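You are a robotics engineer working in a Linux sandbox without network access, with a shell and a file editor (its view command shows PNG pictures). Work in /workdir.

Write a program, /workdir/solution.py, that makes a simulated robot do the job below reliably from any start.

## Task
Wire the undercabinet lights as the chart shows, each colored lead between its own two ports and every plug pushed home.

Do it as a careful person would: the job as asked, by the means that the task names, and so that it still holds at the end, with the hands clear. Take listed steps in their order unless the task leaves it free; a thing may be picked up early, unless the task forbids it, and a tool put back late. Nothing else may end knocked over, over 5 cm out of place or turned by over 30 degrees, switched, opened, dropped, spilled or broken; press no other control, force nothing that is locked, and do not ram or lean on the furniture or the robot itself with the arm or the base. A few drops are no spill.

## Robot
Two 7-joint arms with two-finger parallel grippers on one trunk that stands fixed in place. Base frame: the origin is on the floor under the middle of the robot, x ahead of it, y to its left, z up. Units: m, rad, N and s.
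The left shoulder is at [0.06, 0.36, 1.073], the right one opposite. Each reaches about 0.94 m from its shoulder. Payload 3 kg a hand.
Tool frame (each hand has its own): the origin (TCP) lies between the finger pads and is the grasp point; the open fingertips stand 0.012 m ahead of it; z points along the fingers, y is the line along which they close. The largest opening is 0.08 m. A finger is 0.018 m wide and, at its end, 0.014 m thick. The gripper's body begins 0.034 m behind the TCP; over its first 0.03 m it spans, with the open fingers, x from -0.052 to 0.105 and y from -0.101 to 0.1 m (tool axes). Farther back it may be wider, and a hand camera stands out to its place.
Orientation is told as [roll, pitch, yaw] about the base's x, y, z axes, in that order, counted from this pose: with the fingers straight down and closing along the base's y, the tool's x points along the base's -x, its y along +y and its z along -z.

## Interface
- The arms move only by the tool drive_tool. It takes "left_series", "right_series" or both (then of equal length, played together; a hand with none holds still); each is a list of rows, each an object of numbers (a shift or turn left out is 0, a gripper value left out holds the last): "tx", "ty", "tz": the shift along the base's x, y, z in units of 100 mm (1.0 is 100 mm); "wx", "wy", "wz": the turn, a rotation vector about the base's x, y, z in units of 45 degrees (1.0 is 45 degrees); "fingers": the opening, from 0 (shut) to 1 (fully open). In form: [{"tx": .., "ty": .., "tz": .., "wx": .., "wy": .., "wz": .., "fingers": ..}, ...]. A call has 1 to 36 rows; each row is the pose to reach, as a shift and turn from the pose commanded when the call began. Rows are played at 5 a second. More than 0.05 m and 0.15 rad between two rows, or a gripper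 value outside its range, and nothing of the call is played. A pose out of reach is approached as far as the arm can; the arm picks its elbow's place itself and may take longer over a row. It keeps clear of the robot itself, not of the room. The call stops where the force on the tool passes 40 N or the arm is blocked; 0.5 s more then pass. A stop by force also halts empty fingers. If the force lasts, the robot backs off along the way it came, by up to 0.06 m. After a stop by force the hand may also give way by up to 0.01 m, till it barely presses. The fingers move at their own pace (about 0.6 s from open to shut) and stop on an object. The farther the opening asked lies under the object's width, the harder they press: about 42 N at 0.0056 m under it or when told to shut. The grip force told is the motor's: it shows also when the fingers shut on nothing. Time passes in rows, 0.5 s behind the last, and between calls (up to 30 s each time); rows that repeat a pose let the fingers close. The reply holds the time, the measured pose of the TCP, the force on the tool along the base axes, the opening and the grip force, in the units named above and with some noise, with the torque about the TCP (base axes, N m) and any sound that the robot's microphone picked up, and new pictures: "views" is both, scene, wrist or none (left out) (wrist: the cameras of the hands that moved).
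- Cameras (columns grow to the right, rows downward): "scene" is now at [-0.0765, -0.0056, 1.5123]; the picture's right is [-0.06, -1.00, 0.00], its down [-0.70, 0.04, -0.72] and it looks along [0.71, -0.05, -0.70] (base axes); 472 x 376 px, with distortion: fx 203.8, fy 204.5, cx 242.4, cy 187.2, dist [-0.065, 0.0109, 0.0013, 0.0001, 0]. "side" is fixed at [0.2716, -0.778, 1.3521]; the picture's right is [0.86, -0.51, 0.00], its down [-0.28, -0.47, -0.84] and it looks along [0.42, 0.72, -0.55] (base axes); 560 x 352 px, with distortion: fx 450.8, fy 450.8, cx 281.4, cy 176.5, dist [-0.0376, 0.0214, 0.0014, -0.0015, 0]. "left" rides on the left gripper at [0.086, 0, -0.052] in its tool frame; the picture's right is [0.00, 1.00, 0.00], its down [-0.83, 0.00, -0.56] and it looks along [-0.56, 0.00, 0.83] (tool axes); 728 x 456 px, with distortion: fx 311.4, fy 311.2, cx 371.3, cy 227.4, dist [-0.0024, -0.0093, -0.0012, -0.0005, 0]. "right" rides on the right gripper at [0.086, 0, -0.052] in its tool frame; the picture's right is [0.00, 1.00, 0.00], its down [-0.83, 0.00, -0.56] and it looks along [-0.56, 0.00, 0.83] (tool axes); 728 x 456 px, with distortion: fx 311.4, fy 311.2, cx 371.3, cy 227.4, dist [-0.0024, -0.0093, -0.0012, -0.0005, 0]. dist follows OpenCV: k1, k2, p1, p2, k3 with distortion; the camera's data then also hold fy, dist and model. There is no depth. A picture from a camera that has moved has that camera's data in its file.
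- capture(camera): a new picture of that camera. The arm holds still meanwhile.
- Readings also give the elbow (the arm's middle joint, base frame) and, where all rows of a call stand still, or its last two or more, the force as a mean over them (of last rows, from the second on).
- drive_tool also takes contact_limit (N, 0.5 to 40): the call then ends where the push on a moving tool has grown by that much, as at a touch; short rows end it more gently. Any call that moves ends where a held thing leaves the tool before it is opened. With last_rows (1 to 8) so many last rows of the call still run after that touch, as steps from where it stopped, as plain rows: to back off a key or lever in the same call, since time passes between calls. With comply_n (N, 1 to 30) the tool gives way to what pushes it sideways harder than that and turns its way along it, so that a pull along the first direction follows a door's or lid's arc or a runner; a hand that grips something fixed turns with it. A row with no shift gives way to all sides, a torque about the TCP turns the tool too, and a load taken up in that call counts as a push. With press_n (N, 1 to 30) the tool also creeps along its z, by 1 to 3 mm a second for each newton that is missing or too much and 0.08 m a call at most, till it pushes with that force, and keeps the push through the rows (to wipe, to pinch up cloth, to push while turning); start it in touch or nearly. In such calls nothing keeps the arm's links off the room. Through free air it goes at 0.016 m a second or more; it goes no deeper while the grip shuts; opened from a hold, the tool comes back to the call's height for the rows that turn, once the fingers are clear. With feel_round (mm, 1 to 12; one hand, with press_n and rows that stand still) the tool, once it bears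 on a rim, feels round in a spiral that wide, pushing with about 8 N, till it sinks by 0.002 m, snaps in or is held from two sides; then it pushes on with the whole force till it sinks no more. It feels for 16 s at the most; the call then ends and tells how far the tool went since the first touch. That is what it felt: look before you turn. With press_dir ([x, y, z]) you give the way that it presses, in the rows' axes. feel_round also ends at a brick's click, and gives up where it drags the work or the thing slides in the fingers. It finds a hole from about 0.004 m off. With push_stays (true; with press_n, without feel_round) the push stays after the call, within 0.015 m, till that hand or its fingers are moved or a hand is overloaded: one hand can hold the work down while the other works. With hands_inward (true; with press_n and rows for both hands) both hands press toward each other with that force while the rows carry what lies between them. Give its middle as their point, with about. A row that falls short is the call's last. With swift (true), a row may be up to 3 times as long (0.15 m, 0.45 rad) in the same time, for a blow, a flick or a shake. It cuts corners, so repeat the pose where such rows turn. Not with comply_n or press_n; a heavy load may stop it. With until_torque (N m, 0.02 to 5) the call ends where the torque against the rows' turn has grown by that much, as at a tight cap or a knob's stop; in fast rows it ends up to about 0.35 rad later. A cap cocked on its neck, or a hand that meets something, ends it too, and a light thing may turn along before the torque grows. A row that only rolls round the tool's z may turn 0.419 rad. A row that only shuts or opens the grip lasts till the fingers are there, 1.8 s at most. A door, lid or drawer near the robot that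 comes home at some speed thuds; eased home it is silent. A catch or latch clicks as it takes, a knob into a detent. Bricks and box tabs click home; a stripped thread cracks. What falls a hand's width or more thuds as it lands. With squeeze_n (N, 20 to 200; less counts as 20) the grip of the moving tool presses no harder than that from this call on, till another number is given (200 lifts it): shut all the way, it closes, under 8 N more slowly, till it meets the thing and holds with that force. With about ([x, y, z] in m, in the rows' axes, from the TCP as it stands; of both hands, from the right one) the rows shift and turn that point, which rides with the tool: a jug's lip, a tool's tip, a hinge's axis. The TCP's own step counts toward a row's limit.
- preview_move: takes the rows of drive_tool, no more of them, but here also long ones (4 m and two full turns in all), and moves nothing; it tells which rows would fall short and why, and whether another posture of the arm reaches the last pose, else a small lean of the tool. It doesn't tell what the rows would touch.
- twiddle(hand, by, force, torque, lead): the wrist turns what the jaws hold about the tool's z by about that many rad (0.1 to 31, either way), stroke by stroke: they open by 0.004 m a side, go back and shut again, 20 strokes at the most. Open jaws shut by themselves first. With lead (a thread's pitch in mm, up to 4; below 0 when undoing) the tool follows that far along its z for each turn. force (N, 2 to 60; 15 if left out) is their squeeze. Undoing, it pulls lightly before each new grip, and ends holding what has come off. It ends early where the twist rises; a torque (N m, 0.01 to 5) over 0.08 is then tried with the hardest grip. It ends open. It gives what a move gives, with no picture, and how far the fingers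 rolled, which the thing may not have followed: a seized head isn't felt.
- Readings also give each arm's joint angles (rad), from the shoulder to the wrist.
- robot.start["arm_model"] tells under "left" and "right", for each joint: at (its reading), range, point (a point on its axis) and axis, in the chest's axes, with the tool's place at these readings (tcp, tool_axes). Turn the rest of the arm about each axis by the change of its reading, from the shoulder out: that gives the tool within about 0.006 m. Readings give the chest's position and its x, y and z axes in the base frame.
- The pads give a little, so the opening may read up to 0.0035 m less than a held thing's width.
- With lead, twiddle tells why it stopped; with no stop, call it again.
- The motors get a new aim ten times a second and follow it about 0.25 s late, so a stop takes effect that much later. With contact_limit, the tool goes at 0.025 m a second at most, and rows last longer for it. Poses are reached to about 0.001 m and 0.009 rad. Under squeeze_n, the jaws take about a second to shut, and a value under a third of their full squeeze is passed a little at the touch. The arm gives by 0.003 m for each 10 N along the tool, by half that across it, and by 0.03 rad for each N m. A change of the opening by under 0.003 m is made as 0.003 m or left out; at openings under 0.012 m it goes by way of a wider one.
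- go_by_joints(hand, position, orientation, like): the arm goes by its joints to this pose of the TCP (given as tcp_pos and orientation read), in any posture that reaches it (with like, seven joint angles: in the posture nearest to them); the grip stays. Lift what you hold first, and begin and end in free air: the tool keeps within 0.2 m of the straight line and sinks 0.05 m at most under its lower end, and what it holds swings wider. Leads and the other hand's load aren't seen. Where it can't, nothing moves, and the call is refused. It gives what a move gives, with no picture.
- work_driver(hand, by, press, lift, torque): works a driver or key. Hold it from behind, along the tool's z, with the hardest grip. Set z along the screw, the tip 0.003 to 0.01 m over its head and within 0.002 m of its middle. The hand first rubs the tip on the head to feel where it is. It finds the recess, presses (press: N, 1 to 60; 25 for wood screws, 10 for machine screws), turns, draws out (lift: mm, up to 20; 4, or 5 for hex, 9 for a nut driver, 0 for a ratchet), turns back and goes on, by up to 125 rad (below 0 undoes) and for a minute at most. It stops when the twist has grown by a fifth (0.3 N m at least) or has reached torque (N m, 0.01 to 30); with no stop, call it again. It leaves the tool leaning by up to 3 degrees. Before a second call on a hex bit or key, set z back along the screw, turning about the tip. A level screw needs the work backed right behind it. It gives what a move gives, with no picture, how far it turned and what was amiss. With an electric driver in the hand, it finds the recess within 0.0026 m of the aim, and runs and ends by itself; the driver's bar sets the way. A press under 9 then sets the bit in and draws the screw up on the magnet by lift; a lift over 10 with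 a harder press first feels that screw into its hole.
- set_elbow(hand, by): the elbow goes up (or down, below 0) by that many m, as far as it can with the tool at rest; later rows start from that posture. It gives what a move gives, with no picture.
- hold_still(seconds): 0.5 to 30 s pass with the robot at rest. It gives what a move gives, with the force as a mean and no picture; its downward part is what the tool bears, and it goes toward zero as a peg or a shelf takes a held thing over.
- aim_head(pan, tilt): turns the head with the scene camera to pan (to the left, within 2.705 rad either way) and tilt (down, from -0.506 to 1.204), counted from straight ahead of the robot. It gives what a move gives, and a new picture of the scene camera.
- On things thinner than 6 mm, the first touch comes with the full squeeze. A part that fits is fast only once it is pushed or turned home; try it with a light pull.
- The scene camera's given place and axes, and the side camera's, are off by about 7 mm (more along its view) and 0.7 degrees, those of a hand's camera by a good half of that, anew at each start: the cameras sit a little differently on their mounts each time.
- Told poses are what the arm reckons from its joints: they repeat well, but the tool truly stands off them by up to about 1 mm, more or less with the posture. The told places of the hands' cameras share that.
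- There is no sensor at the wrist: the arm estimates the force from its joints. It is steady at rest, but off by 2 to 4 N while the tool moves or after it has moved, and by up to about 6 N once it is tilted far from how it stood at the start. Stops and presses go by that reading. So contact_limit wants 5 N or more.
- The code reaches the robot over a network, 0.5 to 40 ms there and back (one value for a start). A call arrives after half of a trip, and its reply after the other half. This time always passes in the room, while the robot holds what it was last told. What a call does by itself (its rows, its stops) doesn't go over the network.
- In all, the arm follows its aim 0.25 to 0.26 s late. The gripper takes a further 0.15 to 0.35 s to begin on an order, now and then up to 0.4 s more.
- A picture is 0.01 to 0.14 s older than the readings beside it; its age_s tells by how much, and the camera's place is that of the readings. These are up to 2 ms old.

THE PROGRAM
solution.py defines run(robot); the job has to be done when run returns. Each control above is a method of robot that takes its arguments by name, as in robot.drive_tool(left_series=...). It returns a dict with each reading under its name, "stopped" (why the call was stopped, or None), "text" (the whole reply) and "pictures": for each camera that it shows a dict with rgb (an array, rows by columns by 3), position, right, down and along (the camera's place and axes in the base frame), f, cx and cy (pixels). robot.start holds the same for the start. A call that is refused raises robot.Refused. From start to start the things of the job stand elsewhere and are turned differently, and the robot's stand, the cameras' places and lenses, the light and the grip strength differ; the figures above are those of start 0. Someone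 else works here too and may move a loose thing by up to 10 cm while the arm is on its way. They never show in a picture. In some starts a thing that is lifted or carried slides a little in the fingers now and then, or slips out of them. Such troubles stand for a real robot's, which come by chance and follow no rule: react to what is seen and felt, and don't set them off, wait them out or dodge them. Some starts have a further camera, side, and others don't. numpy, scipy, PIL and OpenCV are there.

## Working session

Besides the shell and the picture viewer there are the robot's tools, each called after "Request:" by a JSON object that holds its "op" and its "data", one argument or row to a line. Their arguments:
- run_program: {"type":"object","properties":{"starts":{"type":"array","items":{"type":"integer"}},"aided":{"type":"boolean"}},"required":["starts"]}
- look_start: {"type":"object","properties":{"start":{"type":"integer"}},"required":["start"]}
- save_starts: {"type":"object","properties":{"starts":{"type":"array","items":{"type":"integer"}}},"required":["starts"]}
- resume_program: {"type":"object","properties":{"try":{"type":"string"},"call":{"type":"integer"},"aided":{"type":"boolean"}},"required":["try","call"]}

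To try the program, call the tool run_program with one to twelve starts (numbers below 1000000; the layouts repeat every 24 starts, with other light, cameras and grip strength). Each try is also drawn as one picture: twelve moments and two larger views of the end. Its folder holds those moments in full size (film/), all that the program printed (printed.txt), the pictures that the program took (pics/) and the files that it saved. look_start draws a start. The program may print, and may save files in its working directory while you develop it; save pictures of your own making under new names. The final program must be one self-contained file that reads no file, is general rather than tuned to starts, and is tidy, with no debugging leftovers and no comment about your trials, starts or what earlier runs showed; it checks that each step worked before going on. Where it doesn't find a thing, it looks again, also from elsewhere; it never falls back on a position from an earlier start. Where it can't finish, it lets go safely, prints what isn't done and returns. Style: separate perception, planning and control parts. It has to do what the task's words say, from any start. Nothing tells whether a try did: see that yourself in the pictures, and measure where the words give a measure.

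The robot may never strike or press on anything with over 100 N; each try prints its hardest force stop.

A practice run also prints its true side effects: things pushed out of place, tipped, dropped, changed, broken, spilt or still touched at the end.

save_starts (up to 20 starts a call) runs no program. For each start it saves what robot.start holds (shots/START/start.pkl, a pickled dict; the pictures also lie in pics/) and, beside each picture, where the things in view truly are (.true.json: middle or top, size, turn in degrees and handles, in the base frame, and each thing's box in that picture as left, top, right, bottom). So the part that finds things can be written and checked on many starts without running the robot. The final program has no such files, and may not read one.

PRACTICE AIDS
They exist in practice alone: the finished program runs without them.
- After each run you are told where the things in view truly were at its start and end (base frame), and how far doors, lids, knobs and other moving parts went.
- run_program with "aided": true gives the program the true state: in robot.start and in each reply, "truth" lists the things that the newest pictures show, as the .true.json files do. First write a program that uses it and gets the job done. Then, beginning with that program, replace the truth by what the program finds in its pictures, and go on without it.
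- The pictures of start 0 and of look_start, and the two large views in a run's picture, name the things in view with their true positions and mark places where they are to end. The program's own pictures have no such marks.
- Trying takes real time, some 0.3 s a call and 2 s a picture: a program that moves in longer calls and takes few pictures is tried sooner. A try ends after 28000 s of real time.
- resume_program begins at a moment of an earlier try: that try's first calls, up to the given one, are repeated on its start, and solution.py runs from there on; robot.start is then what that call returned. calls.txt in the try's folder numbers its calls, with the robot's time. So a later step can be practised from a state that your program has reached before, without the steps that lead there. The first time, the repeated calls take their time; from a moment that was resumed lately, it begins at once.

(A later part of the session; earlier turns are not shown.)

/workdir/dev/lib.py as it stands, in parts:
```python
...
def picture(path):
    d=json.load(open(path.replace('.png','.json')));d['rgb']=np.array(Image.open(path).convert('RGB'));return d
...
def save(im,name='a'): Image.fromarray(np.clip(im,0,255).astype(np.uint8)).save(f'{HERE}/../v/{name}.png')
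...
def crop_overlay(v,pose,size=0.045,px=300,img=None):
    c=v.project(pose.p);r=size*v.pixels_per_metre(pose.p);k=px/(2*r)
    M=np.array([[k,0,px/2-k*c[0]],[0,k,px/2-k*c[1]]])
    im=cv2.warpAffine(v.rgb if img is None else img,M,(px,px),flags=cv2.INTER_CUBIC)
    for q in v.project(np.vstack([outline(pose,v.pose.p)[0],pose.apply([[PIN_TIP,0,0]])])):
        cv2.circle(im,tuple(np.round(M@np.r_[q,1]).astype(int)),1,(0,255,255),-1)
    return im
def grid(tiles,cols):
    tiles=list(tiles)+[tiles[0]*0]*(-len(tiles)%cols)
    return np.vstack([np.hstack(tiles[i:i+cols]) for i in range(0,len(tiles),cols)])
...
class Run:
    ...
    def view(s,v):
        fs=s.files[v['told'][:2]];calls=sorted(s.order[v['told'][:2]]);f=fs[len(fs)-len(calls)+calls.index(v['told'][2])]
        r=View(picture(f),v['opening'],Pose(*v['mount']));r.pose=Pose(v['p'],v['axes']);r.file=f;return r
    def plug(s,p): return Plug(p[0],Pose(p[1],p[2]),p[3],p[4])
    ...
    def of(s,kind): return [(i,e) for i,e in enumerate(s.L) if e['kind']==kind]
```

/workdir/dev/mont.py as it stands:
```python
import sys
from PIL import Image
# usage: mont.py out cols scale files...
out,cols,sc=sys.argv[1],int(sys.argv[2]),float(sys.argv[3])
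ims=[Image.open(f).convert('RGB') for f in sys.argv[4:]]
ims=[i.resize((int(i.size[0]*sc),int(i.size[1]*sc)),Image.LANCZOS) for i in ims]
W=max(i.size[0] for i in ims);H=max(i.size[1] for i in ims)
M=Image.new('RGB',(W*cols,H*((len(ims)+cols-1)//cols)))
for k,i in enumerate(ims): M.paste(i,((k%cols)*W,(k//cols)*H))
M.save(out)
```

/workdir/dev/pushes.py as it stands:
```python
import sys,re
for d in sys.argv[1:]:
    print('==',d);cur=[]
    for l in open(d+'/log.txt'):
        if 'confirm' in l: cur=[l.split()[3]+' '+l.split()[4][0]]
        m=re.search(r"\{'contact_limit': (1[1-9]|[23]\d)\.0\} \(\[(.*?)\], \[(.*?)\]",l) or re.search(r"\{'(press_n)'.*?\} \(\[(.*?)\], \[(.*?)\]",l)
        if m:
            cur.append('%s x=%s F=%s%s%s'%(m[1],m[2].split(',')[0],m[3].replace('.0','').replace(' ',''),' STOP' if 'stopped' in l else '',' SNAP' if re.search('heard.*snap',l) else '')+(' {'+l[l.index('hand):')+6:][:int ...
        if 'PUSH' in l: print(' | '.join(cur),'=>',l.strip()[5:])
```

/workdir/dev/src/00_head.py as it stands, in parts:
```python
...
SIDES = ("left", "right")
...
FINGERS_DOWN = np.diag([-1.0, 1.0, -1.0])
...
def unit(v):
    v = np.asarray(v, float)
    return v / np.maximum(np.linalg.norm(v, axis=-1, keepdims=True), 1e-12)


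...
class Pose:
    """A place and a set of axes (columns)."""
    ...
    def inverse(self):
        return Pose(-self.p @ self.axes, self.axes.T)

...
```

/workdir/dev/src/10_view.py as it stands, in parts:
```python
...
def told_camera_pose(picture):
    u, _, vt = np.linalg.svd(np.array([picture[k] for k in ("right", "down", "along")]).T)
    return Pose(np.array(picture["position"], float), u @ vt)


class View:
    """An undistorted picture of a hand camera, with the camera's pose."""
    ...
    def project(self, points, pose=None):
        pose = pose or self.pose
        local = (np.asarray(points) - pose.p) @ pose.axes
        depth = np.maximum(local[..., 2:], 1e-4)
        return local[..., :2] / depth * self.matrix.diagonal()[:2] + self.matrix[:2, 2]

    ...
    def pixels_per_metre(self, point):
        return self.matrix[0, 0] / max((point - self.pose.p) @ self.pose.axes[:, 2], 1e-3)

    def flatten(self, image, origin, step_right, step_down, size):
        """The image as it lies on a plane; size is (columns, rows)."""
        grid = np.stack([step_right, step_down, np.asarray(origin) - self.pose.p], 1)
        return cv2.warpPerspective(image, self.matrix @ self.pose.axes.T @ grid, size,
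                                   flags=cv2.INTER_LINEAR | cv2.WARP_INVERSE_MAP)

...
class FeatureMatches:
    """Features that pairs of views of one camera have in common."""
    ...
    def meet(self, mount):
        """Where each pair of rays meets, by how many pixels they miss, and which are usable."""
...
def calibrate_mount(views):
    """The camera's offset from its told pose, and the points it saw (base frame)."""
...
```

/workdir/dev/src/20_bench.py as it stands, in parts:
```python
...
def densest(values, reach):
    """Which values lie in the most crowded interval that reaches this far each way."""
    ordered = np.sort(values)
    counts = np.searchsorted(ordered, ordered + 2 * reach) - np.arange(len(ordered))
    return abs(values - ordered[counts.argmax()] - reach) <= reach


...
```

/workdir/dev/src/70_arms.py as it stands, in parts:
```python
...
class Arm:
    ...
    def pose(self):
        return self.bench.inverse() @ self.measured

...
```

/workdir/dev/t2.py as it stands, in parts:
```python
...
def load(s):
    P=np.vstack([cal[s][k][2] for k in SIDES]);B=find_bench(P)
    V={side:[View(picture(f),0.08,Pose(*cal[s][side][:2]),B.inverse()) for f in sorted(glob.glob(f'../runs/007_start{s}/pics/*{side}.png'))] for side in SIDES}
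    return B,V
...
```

```bash
cd /workdir/dev; cat > t10.py <<'E'
from lib import *
ims=[]
for s in (13,1,12,4):
  row=[]
  for side in SIDES:
    fs=sorted(glob.glob(f'../runs/008_start{s}/pics/*{side}.png'))[:6 if s in(13,4) else 9]
    V=[View(picture(f),0.08) for f in fs]
    for n in (4,len(V)):
        m,P=calibrate_mount(V[:n])
        top=np.median(P[densest(P[:,2],0.002),2])
        r=P[abs(P[:,2]-top-0.035)<0.025]
        f=r[abs(r[:,0]-0.8)<0.004]
        print(s,side,n,(m.p*1000).round(1),np.degrees(Rotation.from_matrix(m.axes).as_rotvec()).round(2),len(P),'top %.4f'%top,len(r),len(f),f[:,1].min().round(2) if len(f) else 0,f[:,1].max().round(2) if len(f) else 0)
    im=np.zeros((300,700,3),np.uint8)
    for p in P:
        if 0.75<p[2]<0.80: c=(255,255,0)
        elif p[2]>=0.8: c=(80,80,255)
        else: c=(90,90,90)
        cv2.circle(im,(int(350-p[1]*600),int(100-(p[0]-0.8)*800)),1,c,-1)
    row.append(im)
  ims.append(np.hstack(row))
save(np.vstack(ims))
E
python3 t10.py; python3 mont.py ../v/b.png 4 0.55 ../runs/008_start13/pics/00[0-6]_left.png ../runs/008_start13/pics/00[0-6]_right.png
```

```text
13 left 4 [-0.1 -1.1  9.3] [0.15 0.1  0.11] 194 top 0.7418 59 50 -0.23 0.27
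13 left 6 [-0.1 -1.7  9. ] [0.15 0.12 0.11] 510 top 0.7412 176 144 -0.23 0.27
13 right 4 [-1.3 -1.7 -2.6] [-0.38  0.37  0.53] 155 top 0.7366 59 49 -0.46 0.03
13 right 6 [-1.5  2.5 -5.5] [-0.35  0.42  0.43] 457 top 0.8033 4 0 0 0
1 left 4 [-0.4  1.  -4.8] [-0.   -0.21  0.01] 361 top 0.7394 64 18 -0.24 0.23
1 left 9 [-0.9  1.7 -4.8] [ 0.02 -0.14 -0.  ] 2210 top 0.7400 518 287 -0.3 0.28
1 right 4 [-2.2 -0.2  3. ] [-0.05  0.21 -0.08] 303 top 0.7398 60 35 -0.5 0.15
1 right 9 [-2.3  0.4  3.5] [-0.03  0.22 -0.21] 1750 top 0.7407 433 264 -0.5 0.15
12 left 4 [ 3.   6.4 -3.8] [-0.26  0.56 -0.  ] 151 top 0.7428 77 68 -0.02 0.17
12 left 9 [ 3.   5.3 -2.6] [-0.27  0.48 -0.01] 1679 top 0.7413 842 690 -0.33 0.23
12 right 4 [-3.   3.2 -0.1] [-0.52  0.28 -0.84] 228 top 0.7410 61 50 -0.49 -0.01
12 right 9 [-2.5  3.5  0.6] [-0.43  0.16 -0.46] 1715 top 0.7406 592 462 -0.54 -0.02
4 left 4 [-4.6  3.1  0.7] [-0.37  0.24 -0.13] 144 top 0.7420 54 37 -0.21 0.32
4 left 6 [-4.7  1.5  2.5] [-0.38  0.23 -0.08] 383 top 0.7392 157 117 -0.21 0.32
4 right 4 [2.5 3.  1.3] [-0.04  0.35  0.02] 144 top 0.7411 42 26 -0.31 0.03
4 right 6 [2.6 4.9 1.3] [-0.04  0.35 -0.1 ] 478 top 0.7431 185 137 -0.38 0.21
```

View /workdir/v/a.png

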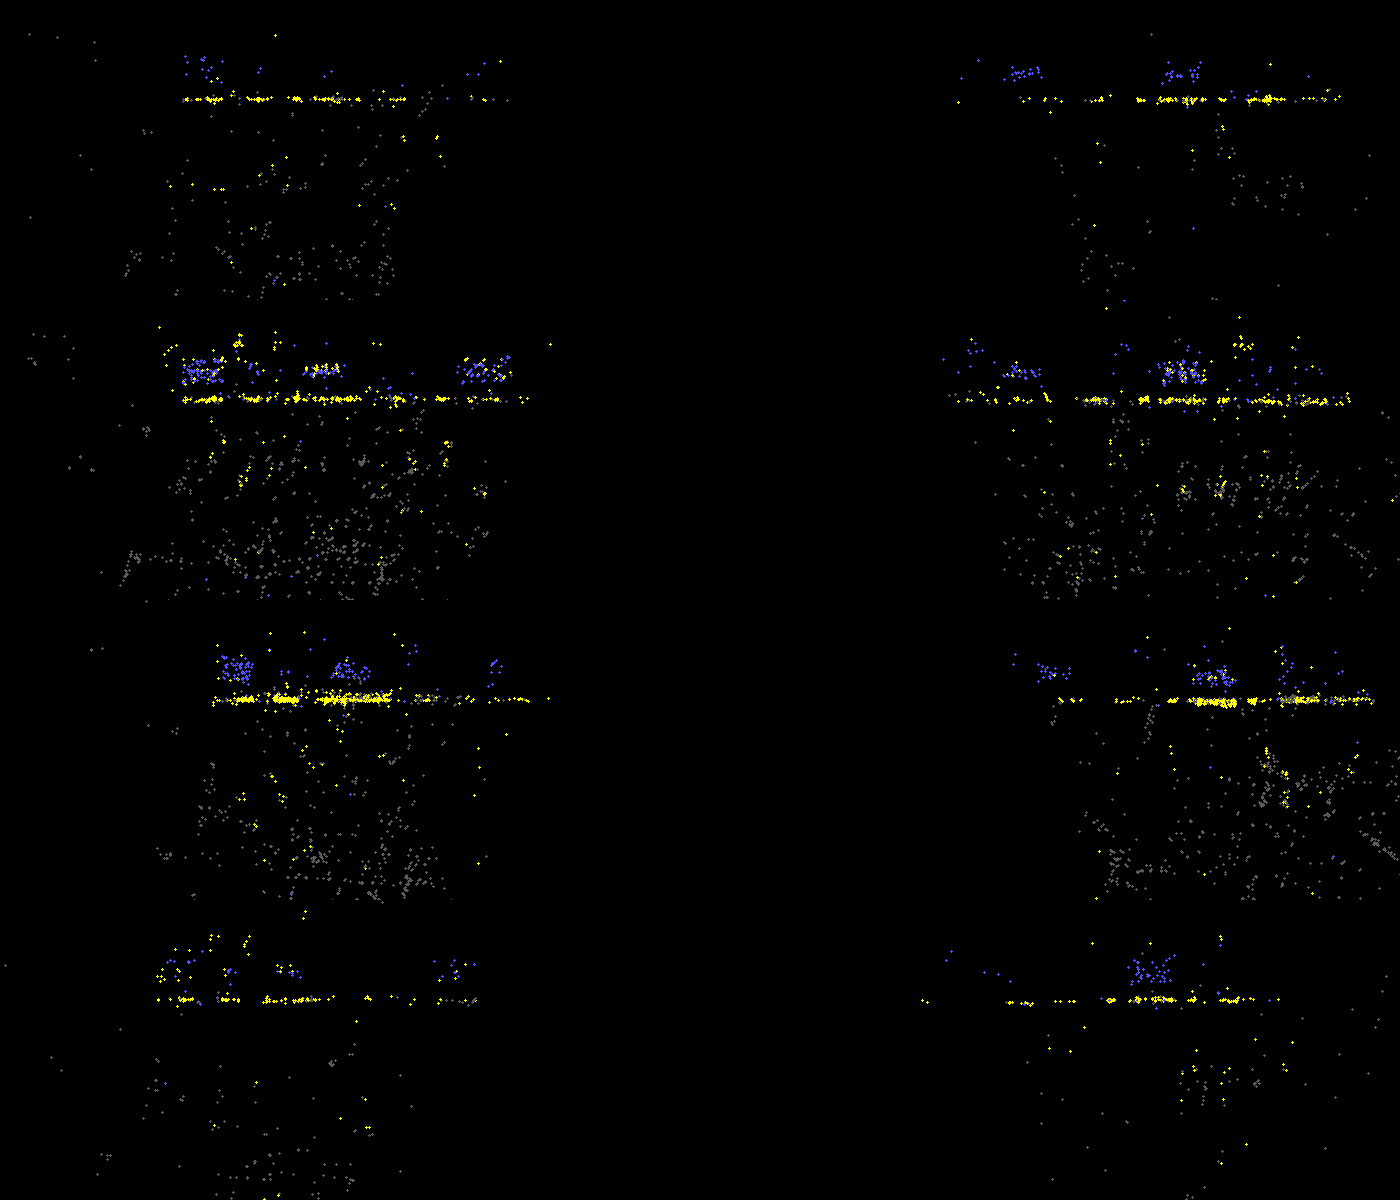

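View /workdir/v/b.png

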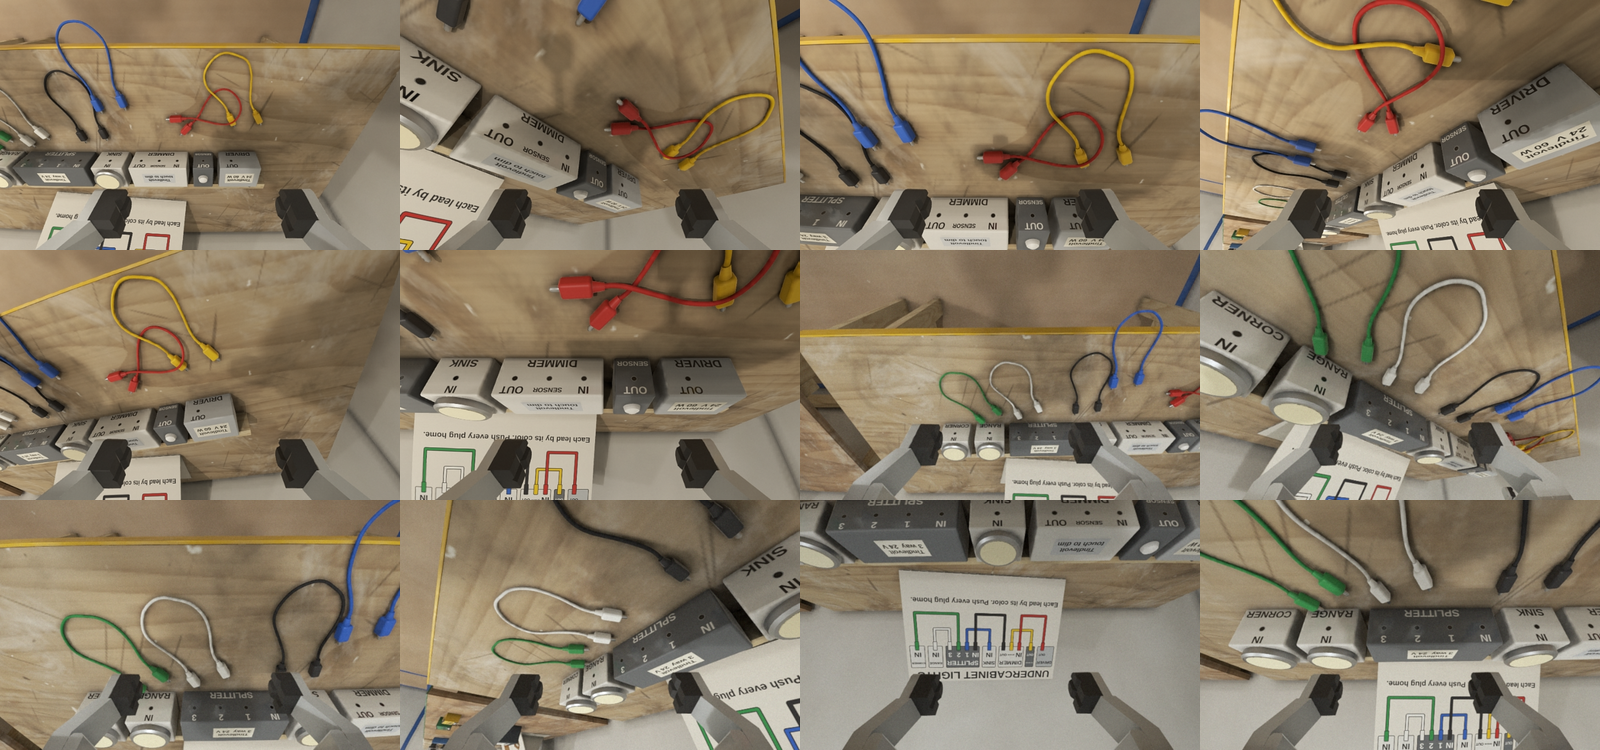

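```bash
cd /workdir/dev; cat > t11.py <<'E'
from lib import *
def true_plug(e,colour,near):
    c=[t for t in (e['truth'] or []) if 'plug' in t['name'] and t['name'].startswith(colour)]
    if not c: return None
    t=min(c,key=lambda t:np.linalg.norm(np.array(t['centre'])-near))
    return t if np.linalg.norm(np.array(t['centre'])-near)<0.03 else None
if __name__=='__main__':
  for name in sys.argv[1:]:
    R=Run(name);print(name)
    for i,e in R.of('line'):
        B=R.bench[e['side']];exp=B@Pose(*e['tool'])@Pose(*e['grip']);t=true_plug(e,e['colour'],exp.p)
        ok=R.L[i+1].get('ok') if i+1<len(R.L) else None
        tilt=np.degrees(np.arcsin(e['grip'][1][2,0]))
        print(e['colour'][:3],e['port'],e['side'][0],'tilt %2.0f'%tilt,'ok' if ok else 'FAIL',t and ('true-exp %s z %.1f yaw %.1f tilt %.1f'%(((np.array(t['centre'])-exp.p)*1000).round(1),t['centre'][2]*1000-775,(t['yaw']+180)%180-90,t['tilt']-90)))
    print([t for t in e['truth'] if 'plug' not in t['name']][:3])
E
python3 t11.py 008_start1 008_start4 008_start12 | cut -c1-700
```

```text
008_start1
bla 6 r tilt 12 ok true-exp [ 0.4  0.2 -0.3] z 0.0 yaw 0.0 tilt 0.0
whi 9 r tilt 12 ok true-exp [ 1.9  0.1 -0.6] z -1.0 yaw 0.0 tilt 0.0
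gre 11 r tilt 12 ok None
gre 8 r tilt 12 ok None
red 2 l tilt 12 ok true-exp [0.4 0.1 0.6] z 0.0 yaw 0.0 tilt 0.0
yel 1 l tilt 12 ok true-exp [ 1.  -0.1 -0.4] z -1.0 yaw 1.0 tilt 0.0
blu 5 r tilt 18 ok true-exp [-0.   0.6 -0.7] z 0.0 yaw 0.0 tilt 0.0
red 0 l tilt 12 ok true-exp [2.1 0.3 0.4] z -1.0 yaw 1.0 tilt 0.0
yel 3 l tilt 24 FAIL true-exp [0.3 0.5 0.6] z 1.0 yaw 1.0 tilt 0.0
whi 10 r tilt 12 ok true-exp [1.2 0.6 0.9] z 1.0 yaw 0.0 tilt -4.0
yel 3 l tilt 24 FAIL true-exp [ 1.2 -0.   2.6] z 2.0 yaw 1.0 tilt -1.0
[{'name': 'yellow lead', 'centre': [0.742, 0.079, 0.787], 'corners': [[0.701, 0.052, 0.775], [0.771, 0.042, 0.774], [0.764, 0.153, 0.775], [0.748, 0.144, 0.779]], 'top_z': 0.811}, {'name': 'red lead', 'centre': [0.693, 0.157, 0.757], 'corners': [[0.663, 0.106, 0.748], [0.763, 0.09, 0.775], [0.764, 0.224, 0.774], [0.664, 0.206, 0.747]], 'top_z': 0.775}, {'name': 'blue lead', 'centre': [0.677, -0.074, 0.764], 'corners': [[0.623, -0.1, 0.769], [0.764, -0.078, 0.775], [0.764, -0.078, 0.775], [0.63, -0.084, 0.791]], 'top_z': 0.792}]
008_start4
whi 9 r tilt 12 ok true-exp [-0.9 -0.8 -3.1] z 0.0 yaw 0.0 tilt 0.0
bla 6 r tilt 12 ok true-exp [ 1.2 -1.4 -3.4] z 0.0 yaw 0.0 tilt 0.0
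blu 7 r tilt 12 ok true-exp [ 0.6 -1.4 -3.2] z 1.0 yaw 1.0 tilt 4.0
gre 11 r tilt 12 FAIL None
yel 1 l tilt 12 ok true-exp [ 1.6 -0.   0.9] z 1.0 yaw 0.0 tilt 0.0
red 2 l tilt 12 ok true-exp [-1.1 -0.3  1.2] z 1.0 yaw -1.0 tilt 0.0
gre 8 r tilt 18 ok None
whi 10 r tilt 12 ok true-exp [-0.5 -0.9 -2.6] z 0.0 yaw 0.0 tilt 0.0
blu 5 r tilt 18 ok true-exp [ 2.1 -0.5 -3. ] z 0.0 yaw 1.0 tilt 0.0
gre 11 r tilt 12 ok None
red 0 l tilt 12 FAIL true-exp [ 2.7 -0.   0.8] z 1.0 yaw 1.0 tilt 0.0
yel 3 l tilt 24 ok true-exp [0.7 0.1 1. ] z 0.0 yaw 1.0 tilt -1.0
[{'name': 'yellow lead', 'centre': [0.675, 0.157, 0.761], 'corners': [[0.726, 0.094, 0.775], [0.764, 0.205, 0.775], [0.651, 0.202, 0.756], [0.637, 0.11, 0.749]], 'top_z': 0.775}, {'name': 'red lead', 'centre': [0.67, 0.115, 0.747], 'corners': [[0.609, 0.097, 0.742], [0.764, 0.14, 0.775], [0.764, 0.14, 0.775], [0.611, 0.133, 0.742]], 'top_z': 0.775}, {'name': 'blue lead', 'centre': [0.693, -0.089, 0.758], 'corners': [[0.658, -0.13, 0.749], [0.764, -0.149, 0.775], [0.764, -0.028, 0.775], [0.665, -0.042, 0.75]], 'top_z': 0.775}]
008_start12
bla 6 r tilt 12 ok true-exp [ 1.2 -0.1 -0.7] z -1.0 yaw 0.0 tilt 0.0
gre 8 r tilt 12 ok None
blu 7 r tilt 12 ok true-exp [ 1.1 -0.  -0.4] z 0.0 yaw 0.0 tilt 0.0
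yel 1 l tilt 12 ok true-exp [-0.2  0.4 -1.4] z 0.0 yaw 0.0 tilt 0.0
gre 11 r tilt 12 ok None
blu 5 r tilt 24 ok true-exp [-0.4 -0.5 -0.9] z -2.0 yaw -1.0 tilt 2.0
red 0 l tilt 24 ok true-exp [-0.7  0.3 -1.1] z 0.0 yaw 1.0 tilt 0.0
red 2 l tilt 18 ok true-exp [ 1.2  0.7 -1.5] z 0.0 yaw 0.0 tilt 0.0
yel 3 r tilt 24 ok true-exp [ 1.5 -0.1  0.8] z 1.0 yaw -1.0 tilt -5.0
bla 4 r tilt 24 ok true-exp [ 1.  -0.3  0.4] z 0.0 yaw -1.0 tilt -2.0
whi 10 r tilt 18 FAIL true-exp [ 9.1 -0.4  2.2] z 2.0 yaw -1.0 tilt 13.0
whi 10 r tilt 18 FAIL true-exp [ 2.2 -0.6 -0.3] z 0.0 yaw 0.0 tilt 4.0
[{'name': 'yellow lead', 'centre': [0.695, 0.066, 0.759], 'corners': [[0.763, -0.005, 0.778], [0.764, 0.105, 0.775], [0.665, 0.123, 0.749], [0.655, 0.054, 0.746]], 'top_z': 0.778}, {'name': 'red lead', 'centre': [0.696, 0.09, 0.759], 'corners': [[0.665, 0.032, 0.748], [0.764, 0.04, 0.775], [0.764, 0.175, 0.774], [0.67, 0.131, 0.755]], 'top_z': 0.775}, {'name': 'blue lead', 'centre': [0.697, -0.171, 0.757], 'corners': [[0.668, -0.207, 0.751], [0.764, -0.248, 0.775], [0.764, -0.127, 0.775], [0.665, -0.117, 0.744]], 'top_z': 0.775}]
```

```bash
cd /workdir/dev; python3 pushes.py ../runs/008_start{1,4,12} | cut -c1-420
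```

```text
== ../runs/008_start1
black->6 r | 12 x=0.7754 F=0,-0,0 STOP | 33 x=0.7813 F=-4,-2,2 STOP SNAP => ok [-14.7, -51.0, 34.6] h0 r-0
white->9 r | 12 x=0.774 F=3,-1,0 STOP | press_n x=0.7806 F=-3,-1,0 STOP SNAP {it sank and bears again, or is held from two sides; the commanded pose is now the measured one ['heard: snap']} => ok [-15.3, -186.5, 36.6] h1 r-4
green->11 r | 12 x=0.7705 F=1,0,2 STOP | press_n x=0.7808 F=-4,0,3 STOP SNAP {it sank and bears again, or is held from two sides; the commanded pose is now the measured one ['heard: snap']} => ok [-13.4, -352.6, 35.2] h0 r-1
green->8 r | 12 x=0.776 F=-2,-2,3 STOP | 33 x=0.7808 F=-5,-2,3 STOP SNAP => ok [-14.7, -140.9, 34.1] h0 r-0
red->2 l | 12 x=0.7718 F=0,1,3 STOP | press_n x=0.7807 F=-6,2,4 STOP SNAP {it sank and bears again, or is held from two sides; the commanded pose is now the measured one ['heard: snap']} => ok [-16.0, 195.2, 36.2] h-2 r-4
yellow->1 l | 12 x=0.7753 F=-10,0,3 | press_n x=0.7809 F=-3,0,3 STOP SNAP {it sank and bears again, or is held from two sides; the commanded pose is now the measured one ['heard: snap']} => ok [-15.9, 259.8, 35.9] h-1 r-3
blue->5 r | 12 x=0.7735 F=-10,-3,3 | 33 x=0.7788 F=-35,-8,8 SNAP => ok [-14.7, 24.6, 34.7] h0 r-1
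red->0 l | 12 x=0.7728 F=0,-2,-0 STOP | 33 x=0.777 F=-6,-1,2 STOP SNAP => ok [-16.5, 329.4, 34.2] h-0 r-1
yellow->3 l | 12 x=0.7707 F=2,-1,-0 STOP | press_n x=0.7718 F=-8,-1,-2 => FAILED [-20.8, 149.1, 36.2] h-0 r-0
white->10 r | 12 x=0.7739 F=1,-2,2 STOP | 33 x=0.7808 F=-30,-3,11 SNAP => ok [-13.7, -261.4, 35.1] h0 r-1
yellow->3 l | 12 x=0.7711 F=1,1,0 STOP | press_n x=0.7724 F=1,-0,0 STOP {it sank and bears again, or is held from two sides; the commanded pose is now the measured one} => FAILED [-20.7, 150.4, 33.6] h-2 r-2
== ../runs/008_start4
white->9 r | 12 x=0.7778 F=-4,-2,2 | 33 x=0.7837 F=-27,-4,6 SNAP => ok [-12.8, -230.8, 34.9] h-0 r-0
black->6 r | 12 x=0.7754 F=4,1,-1 STOP | 33 x=0.7816 F=0,-0,-0 STOP SNAP => ok [-13.8, -95.6, 34.5] h-0 r-0
blue->7 r | 12 x=0.7772 F=-6,-3,0 | 33 x=0.7818 F=-30,-5,8 SNAP => ok [-14.4, -140.4, 34.9] h-0 r-1
green->11 r | 12 x=0.7703 F=0,-1,1 STOP | press_n x=0.7765 F=0,-0,1 STOP {it sank and bears again, or is held from two sides; the commanded pose is now the measured one} => FAILED [-19.4, -397.2, 38.0] h0 r-7
yellow->1 l | 12 x=0.7758 F=-2,0,-2 STOP | 33 x=0.781 F=-8,1,3 STOP SNAP => ok [-15.1, 213.9, 34.8] h-0 r-0
red->2 l | 12 x=0.7776 F=-11,4,1 | 33 x=0.7836 F=-35,11,7 SNAP => ok [-13.3, 148.8, 34.9] h0 r-0
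green->8 r | 12 x=0.7745 F=-4,-1,2 | 33 x=0.7799 F=-25,-5,9 SNAP => ok [-13.1, -185.5, 34.5] h-0 r-1
white->10 r | 12 x=0.7792 F=0,1,1 STOP | 33 x=0.7842 F=-6,0,3 STOP SNAP => ok [-14.0, -306.0, 34.8] h-0 r-0
blue->5 r | 12 x=0.7703 F=-9,-2,3 | 33 x=0.7762 F=-27,-8,6 SNAP => ok [-14.5, -19.9, 34.9] h-0 r-0
green->11 r | 12 x=0.7767 F=6,-2,0 STOP | 33 x=0.7828 F=-24,-3,7 SNAP => ok [-14.4, -397.0, 35.0] h-0 r-0
red->0 l | 12 x=0.7713 F=-2,1,-1 STOP | press_n x=0.7744 F=-7,2,-5 => FAILED [-19.2, 284.1, 36.7] h0 r-3
yellow->3 l | 12 x=0.7701 F=-1,0,-2 STOP | 33 x=0.7753 F=-31,7,4 SNAP => ok [-14.4, 103.6, 34.4] h0 r-1
== ../runs/008_start12
black->6 r | 12 x=0.7765 F=1,2,-2 STOP | 33 x=0.7813 F=-7,1,1 STOP SNAP => ok [-14.3, -44.1, 34.8] h-0 r-0
green->8 r | 12 x=0.7756 F=-1,1,-1 STOP | 33 x=0.7812 F=-4,0,1 STOP SNAP => ok [-14.3, -134.0, 34.7] h-0 r0
blue->7 r | 12 x=0.7775 F=1,0,-1 STOP | 33 x=0.7824 F=-29,2,6 SNAP => ok [-14.3, -89.2, 35.0] h0 r-0
yellow->1 l | 12 x=0.7766 F=-1,3,-2 STOP | 33 x=0.7819 F=-6,4,1 STOP SNAP => ok [-14.6, 262.8, 34.7] h-0 r-0
green->11 r | 12 x=0.7755 F=-8,0,1 | 33 x=0.7801 F=-30,5,7 SNAP => ok [-15.0, -345.4, 34.9] h-0 r-0
blue->5 r | 12 x=0.772 F=-3,2,2 | 33 x=0.7779 F=-21,-2,6 SNAP => ok [-12.6, 31.4, 35.0] h0 r-1
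red->0 l | 12 x=0.7734 F=-0,-0,-2 STOP | 33 x=0.7788 F=-5,1,2 STOP SNAP => ok [-14.4, 332.9, 34.7] h-0 r0
red->2 l | 12 x=0.7729 F=-9,4,3 | 33 x=0.7782 F=-33,10,8 SNAP => ok [-15.3, 197.7, 35.0] h0 r-1
yellow->3 r | 12 x=0.767 F=1,1,1 STOP | 33 x=0.7723 F=-28,-5,7 SNAP => ok [-14.8, 154.6, 34.9] h-0 r-0
black->4 r | 12 x=0.7721 F=-7,1,2 | 33 x=0.7766 F=-29,-4,6 SNAP => ok [-14.5, 109.5, 34.8] h0 r0
white->10 r | 12 x=0.7644 F=1,0,1 STOP | press_n x=0.767 F=-1,2,-1 STOP {it sank and bears again, or is held from two sides; the commanded pose is now the measured one} => FAILED [-28.7, -252.9, 28.4] h-3 r-2
white->10 r | 12 x=0.7706 F=2,1,-2 STOP | press_n x=0.7716 F=-8,11,5 => FAILED [-20.2, -255.1, 33.8] h1 r-0
```

```bash
cd /workdir/dev; cat > t12.py <<'E'
from lib import *
tiles=[]
for name in ('008_start1','008_start4','008_start12'):
    R=Run(name)
    for i,e in R.of('line'):
        v=R.view(e['view']);exp=Pose(*e['tool'])@Pose(*e['grip'])
        im=crop_overlay(v,exp,0.024,200)
        c=v.project(exp.p);r=0.024*v.pixels_per_metre(exp.p);k=100/r
        q=(v.project(R.ports[e['port']])-c)*k+100
        cv2.circle(im,tuple(q.round().astype(int)),1,(255,0,255),-1)
        tiles.append(im[::-1,::-1])
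save(grid(tiles,8))
E
python3 t12.py
```

```text
(no output)
```

View /workdir/v/a.png

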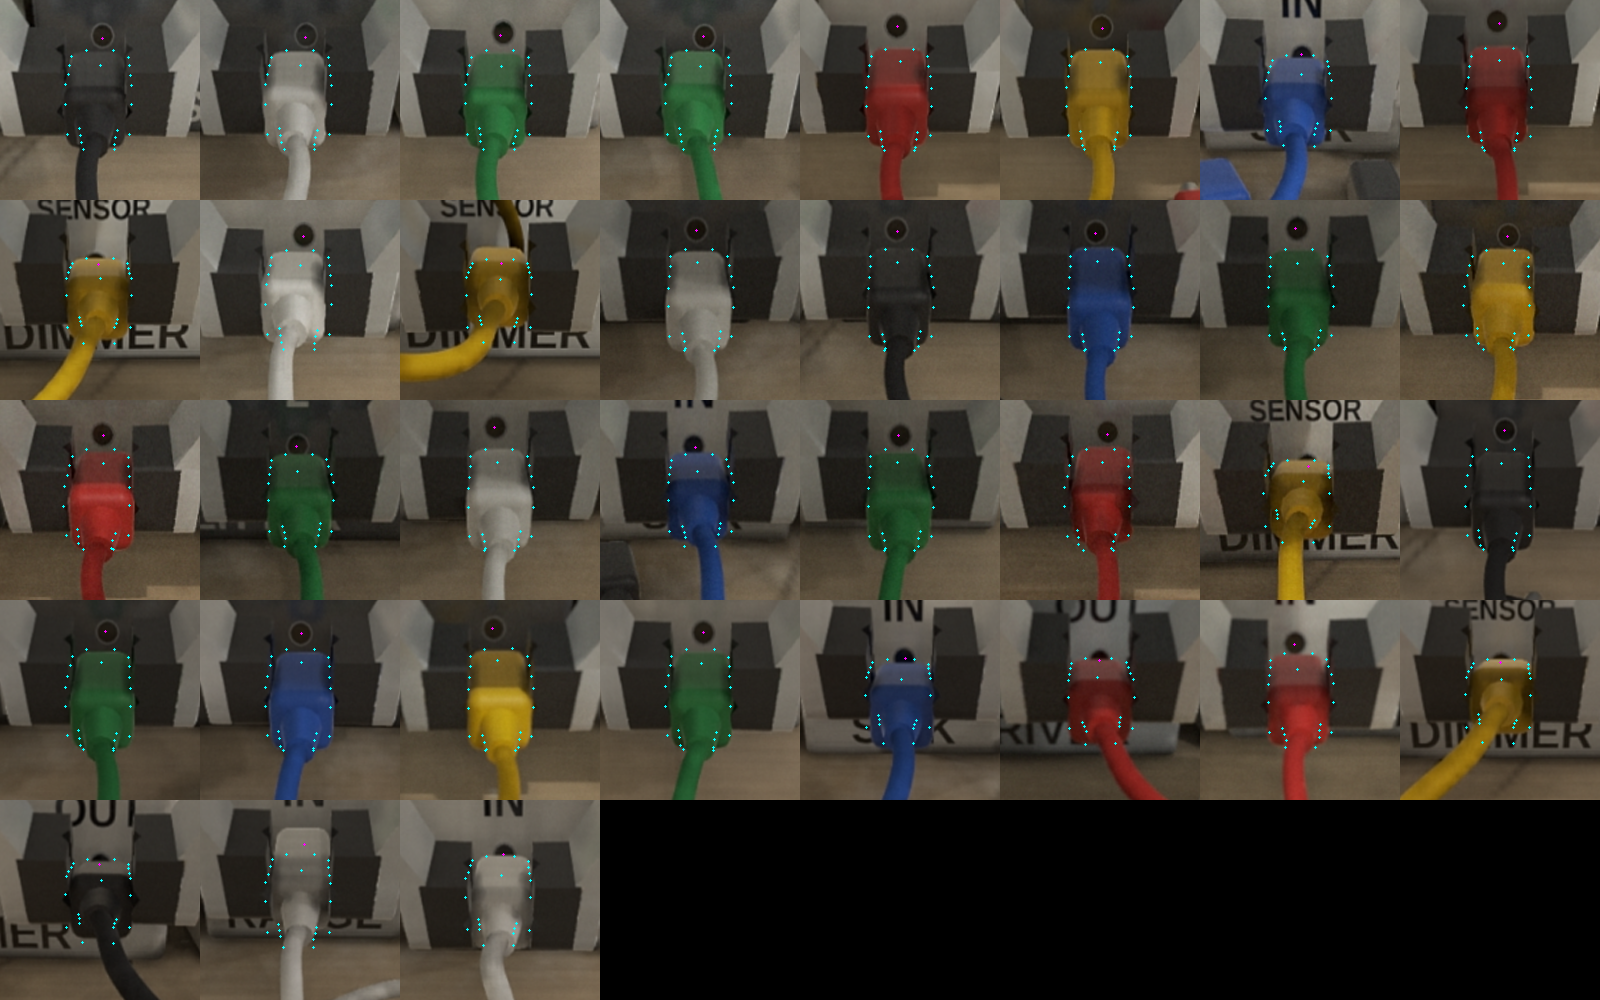

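```bash
cd /workdir/dev; cat > t13.py <<'E'
from lib import *
def tracked_rows(views,origin,right,down,size):
    flats,masks=[],[]
    for v in views:
        grey=np.log(v.flatten(v.rgb,origin,right,down,size).mean(2,dtype=np.float32)+12)
        detail=cv2.GaussianBlur(grey,(0,0),1.2)-cv2.GaussianBlur(grey,(0,0),6)
        flats.append((128+127*np.tanh(detail/0.1)).astype(np.uint8))
        masks.append(cv2.erode(v.flatten(v.clear,origin,right,down,size),np.ones((31,31)),borderValue=1)>0.99)
    rows=[]
    for i,j in itertools.combinations(range(len(views)),2):
        both=(masks[i]&masks[j]).astype(np.uint8)
        a=cv2.goodFeaturesToTrack(flats[i],80,0.05,12,mask=both,blockSize=9)
        if a is None: continue
        opt=dict(winSize=(21,21),maxLevel=1)
        b,ok,err=cv2.calcOpticalFlowPyrLK(flats[i],flats[j],a,None,**opt)
        c,ok2,_=cv2.calcOpticalFlowPyrLK(flats[j],flats[i],b,None,**opt)
        good=(ok&ok2).ravel().astype(bool)&(np.linalg.norm(a-c,axis=-1).ravel()<0.5)&(np.linalg.norm(a-b,axis=-1).ravel()<8)
        rays=[unit((origin+q[good,0]@np.array([right,down])-views[k].pose.p)@views[k].pose.axes) for k,q in((i,a),(j,b))]
        rows.append(np.c_[np.tile([i,j],(good.sum(),1)),*rays])
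    return np.vstack(rows)
def solve(M,x):
    mount=lambda x:Pose(x[3:],Rotation.from_rotvec(x[:3]).as_matrix())
    spread=np.repeat([0.02,0.01],3)
    for tolerance in (4.0,2.0):
        _,miss,usable=M.meet(mount(x));keep=usable&(abs(miss)<tolerance)
        x=least_squares(lambda x:np.r_[M.meet(mount(x))[1][keep],x/spread],x,loss='soft_l1',f_scale=tolerance/6,x_scale=spread).x
    P,miss,usable=M.meet(mount(x));keep=usable&(abs(miss)<1.2)
    return mount(x),P,keep,miss
def stats(P,ist):
    T=P[ist];F=P[~ist]
    T=T[densest(T[:,2],0.002)];z=np.median(T[:,2])
    F=F[abs(F[:,0]-0.8)<0.006]
    r=least_squares(lambda q:F[:,0]-q[0]-q[1]*(F[:,1]-F[:,1].mean()),[0.8,0],loss='cauchy',f_scale=0.0007).x
    return 'z %5.1f x %5.1f hd %5.2f n %4d %4d'%(z*1000-740,r[0]*1000-800,-np.degrees(r[1]),len(T),len(F))
for name,n in [('007_start%d'%s,8) for s in(1,4,9,12,13,14)]+[('008_start13',6),('008_start4',6),('008_start1',9),('008_start12',9)]:
  for side in SIDES:
    fs=sorted(glob.glob(f'../runs/{name}/pics/*{side}.png'))[:n]
    V=[View(picture(f),0.08) for f in fs];t=time.time()
    m,P=calibrate_mount(V);t1=time.time()-t
    P=P[(P[:,2]<0.795)];s1=stats(P,P[:,2]<0.75)
    W=[View(picture(f),0.08,m) for f in fs];t=time.time()
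    A=tracked_rows(W,np.array([0.56,-0.6,0.7405]),(0,0.001,0),(0.001,0,0),(1100,235))
    B=tracked_rows(W,np.array([0.801,-0.6,0.745]),(0,0.0006,0),(0,0,0.0006),(1800,85))
    rows=np.vstack([A,B]);M=FeatureMatches.__new__(FeatureMatches);M.views=V
    M.first,M.second=rows[:,0].astype(int),rows[:,1].astype(int);M.first_rays,M.second_rays=rows[:,2:5],rows[:,5:8]
    m2,P,keep,miss=solve(M,np.r_[Rotation.from_matrix(m.axes).as_rotvec(),m.p])
    print(name,side[0],len(V),(m.p*1000).round(1),s1,'|',(m2.p*1000).round(1),stats(P[keep],(np.arange(len(P))<len(A))[keep]),'mad %.2f t %.1f %.1f'%(np.median(abs(miss[keep])),t1,time.time()-t))
E
python3 t13.py
```

```text
007_start1 l 7 [-0.1  1.  -5.2] z  -0.9 x   0.5 hd -0.10 n  661  133 | [-0.2  0.8 -5.4] z  -0.5 x   0.6 hd -0.04 n  455 1126 mad 0.15 t 1.5 0.6
007_start1 r 7 [-2.3  0.5  4.9] z  -1.0 x  -0.7 hd -0.12 n  202  169 | [-2.1 -1.3  3.8] z  -0.4 x  -1.2 hd -0.08 n  282  903 mad 0.21 t 1.7 0.4
007_start4 l 7 [-4.5  2.   2.5] z  -0.2 x   0.7 hd  0.13 n  312  166 | [-5.   2.2  2.4] z   0.2 x   0.7 hd  0.01 n  522 1206 mad 0.10 t 1.6 0.5
007_start4 r 7 [2.9 2.3 3.2] z   0.2 x  -0.3 hd -0.03 n  240  145 | [2.8 1.5 2.8] z  -0.1 x  -0.4 hd  0.10 n  335  903 mad 0.12 t 1.5 0.7
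007_start9 l 7 [4.  1.7 6.2] z   1.2 x   0.2 hd -0.09 n  669  278 | [4.  1.5 6.1] z   1.2 x   0.1 hd -0.07 n  527 1034 mad 0.10 t 1.3 0.5
007_start9 r 7 [-0.8 -2.  -3.1] z   0.5 x  -1.0 hd -0.05 n  174  155 | [-0.7 -2.4 -3.4] z  -0.4 x  -1.1 hd -0.01 n  343 1051 mad 0.12 t 1.5 0.5
007_start12 l 7 [ 2.3  5.  -2. ] z   0.8 x  -0.1 hd -0.03 n  334  215 | [ 2.2  4.5 -1.6] z   0.7 x  -0.1 hd -0.03 n  518  922 mad 0.15 t 1.4 0.5
007_start12 r 7 [-2.7  2.3  1. ] z  -1.4 x  -1.3 hd -0.06 n  397  144 | [-3.   2.   0.5] z  -1.3 x  -1.1 hd -0.17 n  303  868 mad 0.16 t 1.3 0.4
007_start13 l 7 [-0.6 -2.5  9.4] z   0.3 x   1.3 hd -0.07 n  571  179 | [-0.3 -3.   9.7] z   0.5 x   1.3 hd  0.05 n  386 1302 mad 0.11 t 1.3 0.7
007_start13 r 7 [-1.2  1.1 -4.4] z   0.1 x   0.2 hd  0.06 n  228  159 | [-1.1  0.2 -4.6] z   0.2 x  -0.1 hd  0.06 n  464  971 mad 0.13 t 1.5 0.5
007_start14 l 7 [ 3.1 -0.  -7.9] z   1.4 x   0.7 hd -0.16 n  387  232 | [ 2.9  0.3 -8.2] z   1.9 x   1.0 hd -0.14 n  484 1153 mad 0.18 t 1.5 0.6
007_start14 r 7 [-0.4  0.7 -0.2] z  -0.4 x   0.1 hd -0.53 n  324  110 | [-0.6  0.5 -0.3] z  -0.4 x  -0.5 hd -0.09 n  373  749 mad 0.17 t 1.4 0.5
008_start13 l 6 [-0.1 -1.7  9. ] z   1.2 x   0.8 hd  0.02 n  189  115 | [-0.  -2.4  9.2] z   0.9 x   0.9 hd  0.04 n  250  753 mad 0.09 t 1.4 0.5
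008_start13 r 6 [-1.5  2.5 -5.5] z   1.6 x   0.0 hd  0.29 n   51  138 | [-1.5  1.1 -5.2] z   1.0 x   0.3 hd  0.11 n  227  498 mad 0.18 t 1.1 0.3
008_start4 l 6 [-4.7  1.5  2.5] z  -0.8 x   0.1 hd -0.04 n  100  104 | [-4.2  2.3  1.9] z   0.4 x   0.2 hd -0.02 n  314  608 mad 0.16 t 1.2 0.4
008_start4 r 6 [2.6 4.9 1.3] z   3.1 x  -0.7 hd  0.36 n   55  110 | [2.9 2.  1.5] z   0.6 x  -0.4 hd  0.25 n  174  502 mad 0.13 t 1.4 0.4
008_start1 l 9 [-0.9  1.7 -4.8] z   0.0 x   0.8 hd  0.14 n  818  248 | [-0.7  2.4 -4.9] z   1.0 x   0.8 hd  0.01 n  771 1915 mad 0.11 t 2.1 0.7
008_start1 r 9 [-2.3  0.4  3.5] z   0.7 x  -0.8 hd -0.27 n  366  255 | [-2.2 -0.2  2.9] z   0.6 x  -0.7 hd -0.14 n  575 1383 mad 0.16 t 2.3 0.8
008_start12 l 9 [ 3.   5.3 -2.6] z   1.3 x  -0.1 hd -0.15 n  353  616 | [ 2.8  4.3 -2.5] z   0.6 x  -0.1 hd -0.07 n  683 1253 mad 0.17 t 2.4 0.9
008_start12 r 9 [-2.5  3.5  0.6] z   0.6 x  -1.1 hd  0.18 n  507  465 | [-2.6  3.   0.4] z   0.9 x  -1.1 hd -0.04 n  440 1130 mad 0.18 t 2.1 0.7
```

```bash
cd /workdir/dev; cat > t14.py <<'E'
from lib import *
for side in SIDES:
  for f in sorted(glob.glob(f'../runs/007_start13/pics/*{side}.json')):
    if 'true' in f: continue
    T=told_camera_pose(json.load(open(f)))@View.CAMERA_IN_TOOL.inverse()
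    print(side,T.p.round(3),Rotation.from_matrix(T.axes@FINGERS_DOWN).as_euler('ZYX',degrees=True).round())
import pickle
S=[pickle.load(open(f'../shots/{s}/start.pkl','rb')) for s in range(24)]
for k in ('left_tcp_pos','right_tcp_pos'):
    A=np.array([s[k] for s in S]);print(k,A.min(0),A.max(0))
# how far does the partner move when the first plug is wired
for name in ('008_start1','008_start4','008_start12'):
    R=Run(name);S=R.of('survey')
    for (i,e),(j,f) in zip(S,S[1:]):
        if not e['errand'] or len(f['filled'])<=len(e['filled']): continue
        c=e['errand']['plug'][0];P=[R.plug(p) for p in e['plugs']];me=R.plug(e['errand']['plug'])
        o=[p for p in P if p.colour==c and p.port is None and np.linalg.norm(p.pose.p-me.pose.p)>0.005]
        n=[R.plug(p) for p in f['plugs'] if p[0]==c and p[4] is None]
        if o and n: print(c,'me',(me.pose.p[:2]*1000).round(),np.degrees(me.pose.heading).round(),'port',(R.ports[e['errand']['port'],1]*1000).round(),'partner',(o[0].pose.p*1000).round(),np.degrees(o[0].pose.heading).round(),'->',(n[0].pose.p*1000).round(),np.degrees(n[0].pose.heading).round())
E
python3 t14.py
```

```text
left [0.568 0.156 1.037] [ 0. -0. -0.]
left [0.6   0.108 0.99 ] [ 0. -0. -0.]
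left [0.68  0.039 0.95 ] [ 35. -15.   0.]
left [0.7   0.108 0.881] [  0. -25.  -0.]
left [0.68  0.178 0.951] [-35. -15.  -0.]
left [0.721 0.109 0.961] [-0. 15. -0.]
left [0.62  0.219 0.97 ] [-15.  -5.  -0.]
right [ 0.507 -0.326  1.001] [-0. -0. -0.]
right [ 0.599 -0.27   0.99 ] [ 0. -0. -0.]
right [ 0.679 -0.34   0.95 ] [ 35. -15.  -0.]
right [ 0.7  -0.27  0.88] [  0. -25.   0.]
right [ 0.68  -0.201  0.951] [-35. -15.   0.]
right [ 0.72  -0.271  0.961] [ 0. 15. -0.]
right [ 0.719 -0.111  1.001] [ -0. -40.   0.]
left_tcp_pos [0.4056 0.0548 1.0052] [0.6542 0.3724 1.1054]
right_tcp_pos [ 0.4275 -0.4012  1.0011] [ 0.6683 -0.1591  1.1064]
black me [-65. -51.] -4.0 port -51.0 partner [-66.   1.   7.] -8.0 -> [-62.   1.   7.] -9.0
white me [ -96. -124.] 1.0 port -186.0 partner [ -96. -181.    7.] 0.0 -> [ -50. -195.    5.] 18.0
green me [ -87. -312.] -6.0 port -351.0 partner [ -80. -256.    7.] -6.0 -> [ -77. -261.    7.] 24.0
red me [-74. 177.] 1.0 port 194.0 partner [-76. 233.   7.] 2.0 -> [-76. 233.   7.] 1.0
yellow me [-61. 325.] -34.0 port 259.0 partner [-89. 278.   5.] -28.0 -> [-69. 255.   7.] 9.0
blue me [-44. 106.] 4.0 port 25.0 partner [-53.  52.   7.] 10.0 -> [-49.  46.   7.] 27.0
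white me [ -63. -236.] -15.0 port -230.0 partner [ -82. -291.    6.] -17.0 -> [ -82. -296.    7.] -28.0
black me [-50. -47.] -6.0 port -96.0 partner [-44.   9.   7.] -5.0 -> [-43.   4.   7.] 13.0
blue me [-145.  -16.] 3.0 port -140.0 partner [-148.   40.    7.] 5.0 -> [-138.   30.    7.] 73.0
yellow me [-103.  285.] -4.0 port 213.0 partner [-109.  229.    7.] -7.0 -> [-55. 219.   7.] 35.0
red me [-54. 125.] 29.0 port 147.0 partner [-84. 174.   7.] 31.0 -> [-85. 175.   7.] 23.0
green me [ -43. -350.] -5.0 port -185.0 partner [ -78. -389.    7.] -1.0 -> [ -70. -374.    7.] -56.0
black me [ -58. -108.] 14.0 port -45.0 partner [-75. -51.   7.] 18.0 -> [-57. -38.   7.] -22.0
green me [-124. -277.] -24.0 port -135.0 partner [ -79. -344.    7.] -23.0 -> [-101. -254.    7.] -64.0
blue me [-95.  58.] -40.0 port -90.0 partner [-53.  94.   7.] -42.0 -> [-22.  92.   7.] 25.0
yellow me [-139.  328.] 32.0 port 263.0 partner [-110.  280.    7.] 30.0 -> [-65. 286.   7.] 55.0
red me [-95. 189.] 61.0 port 333.0 partner [-57. 139.   7.] 63.0 -> [-112.   40.    7.] -81.0
```

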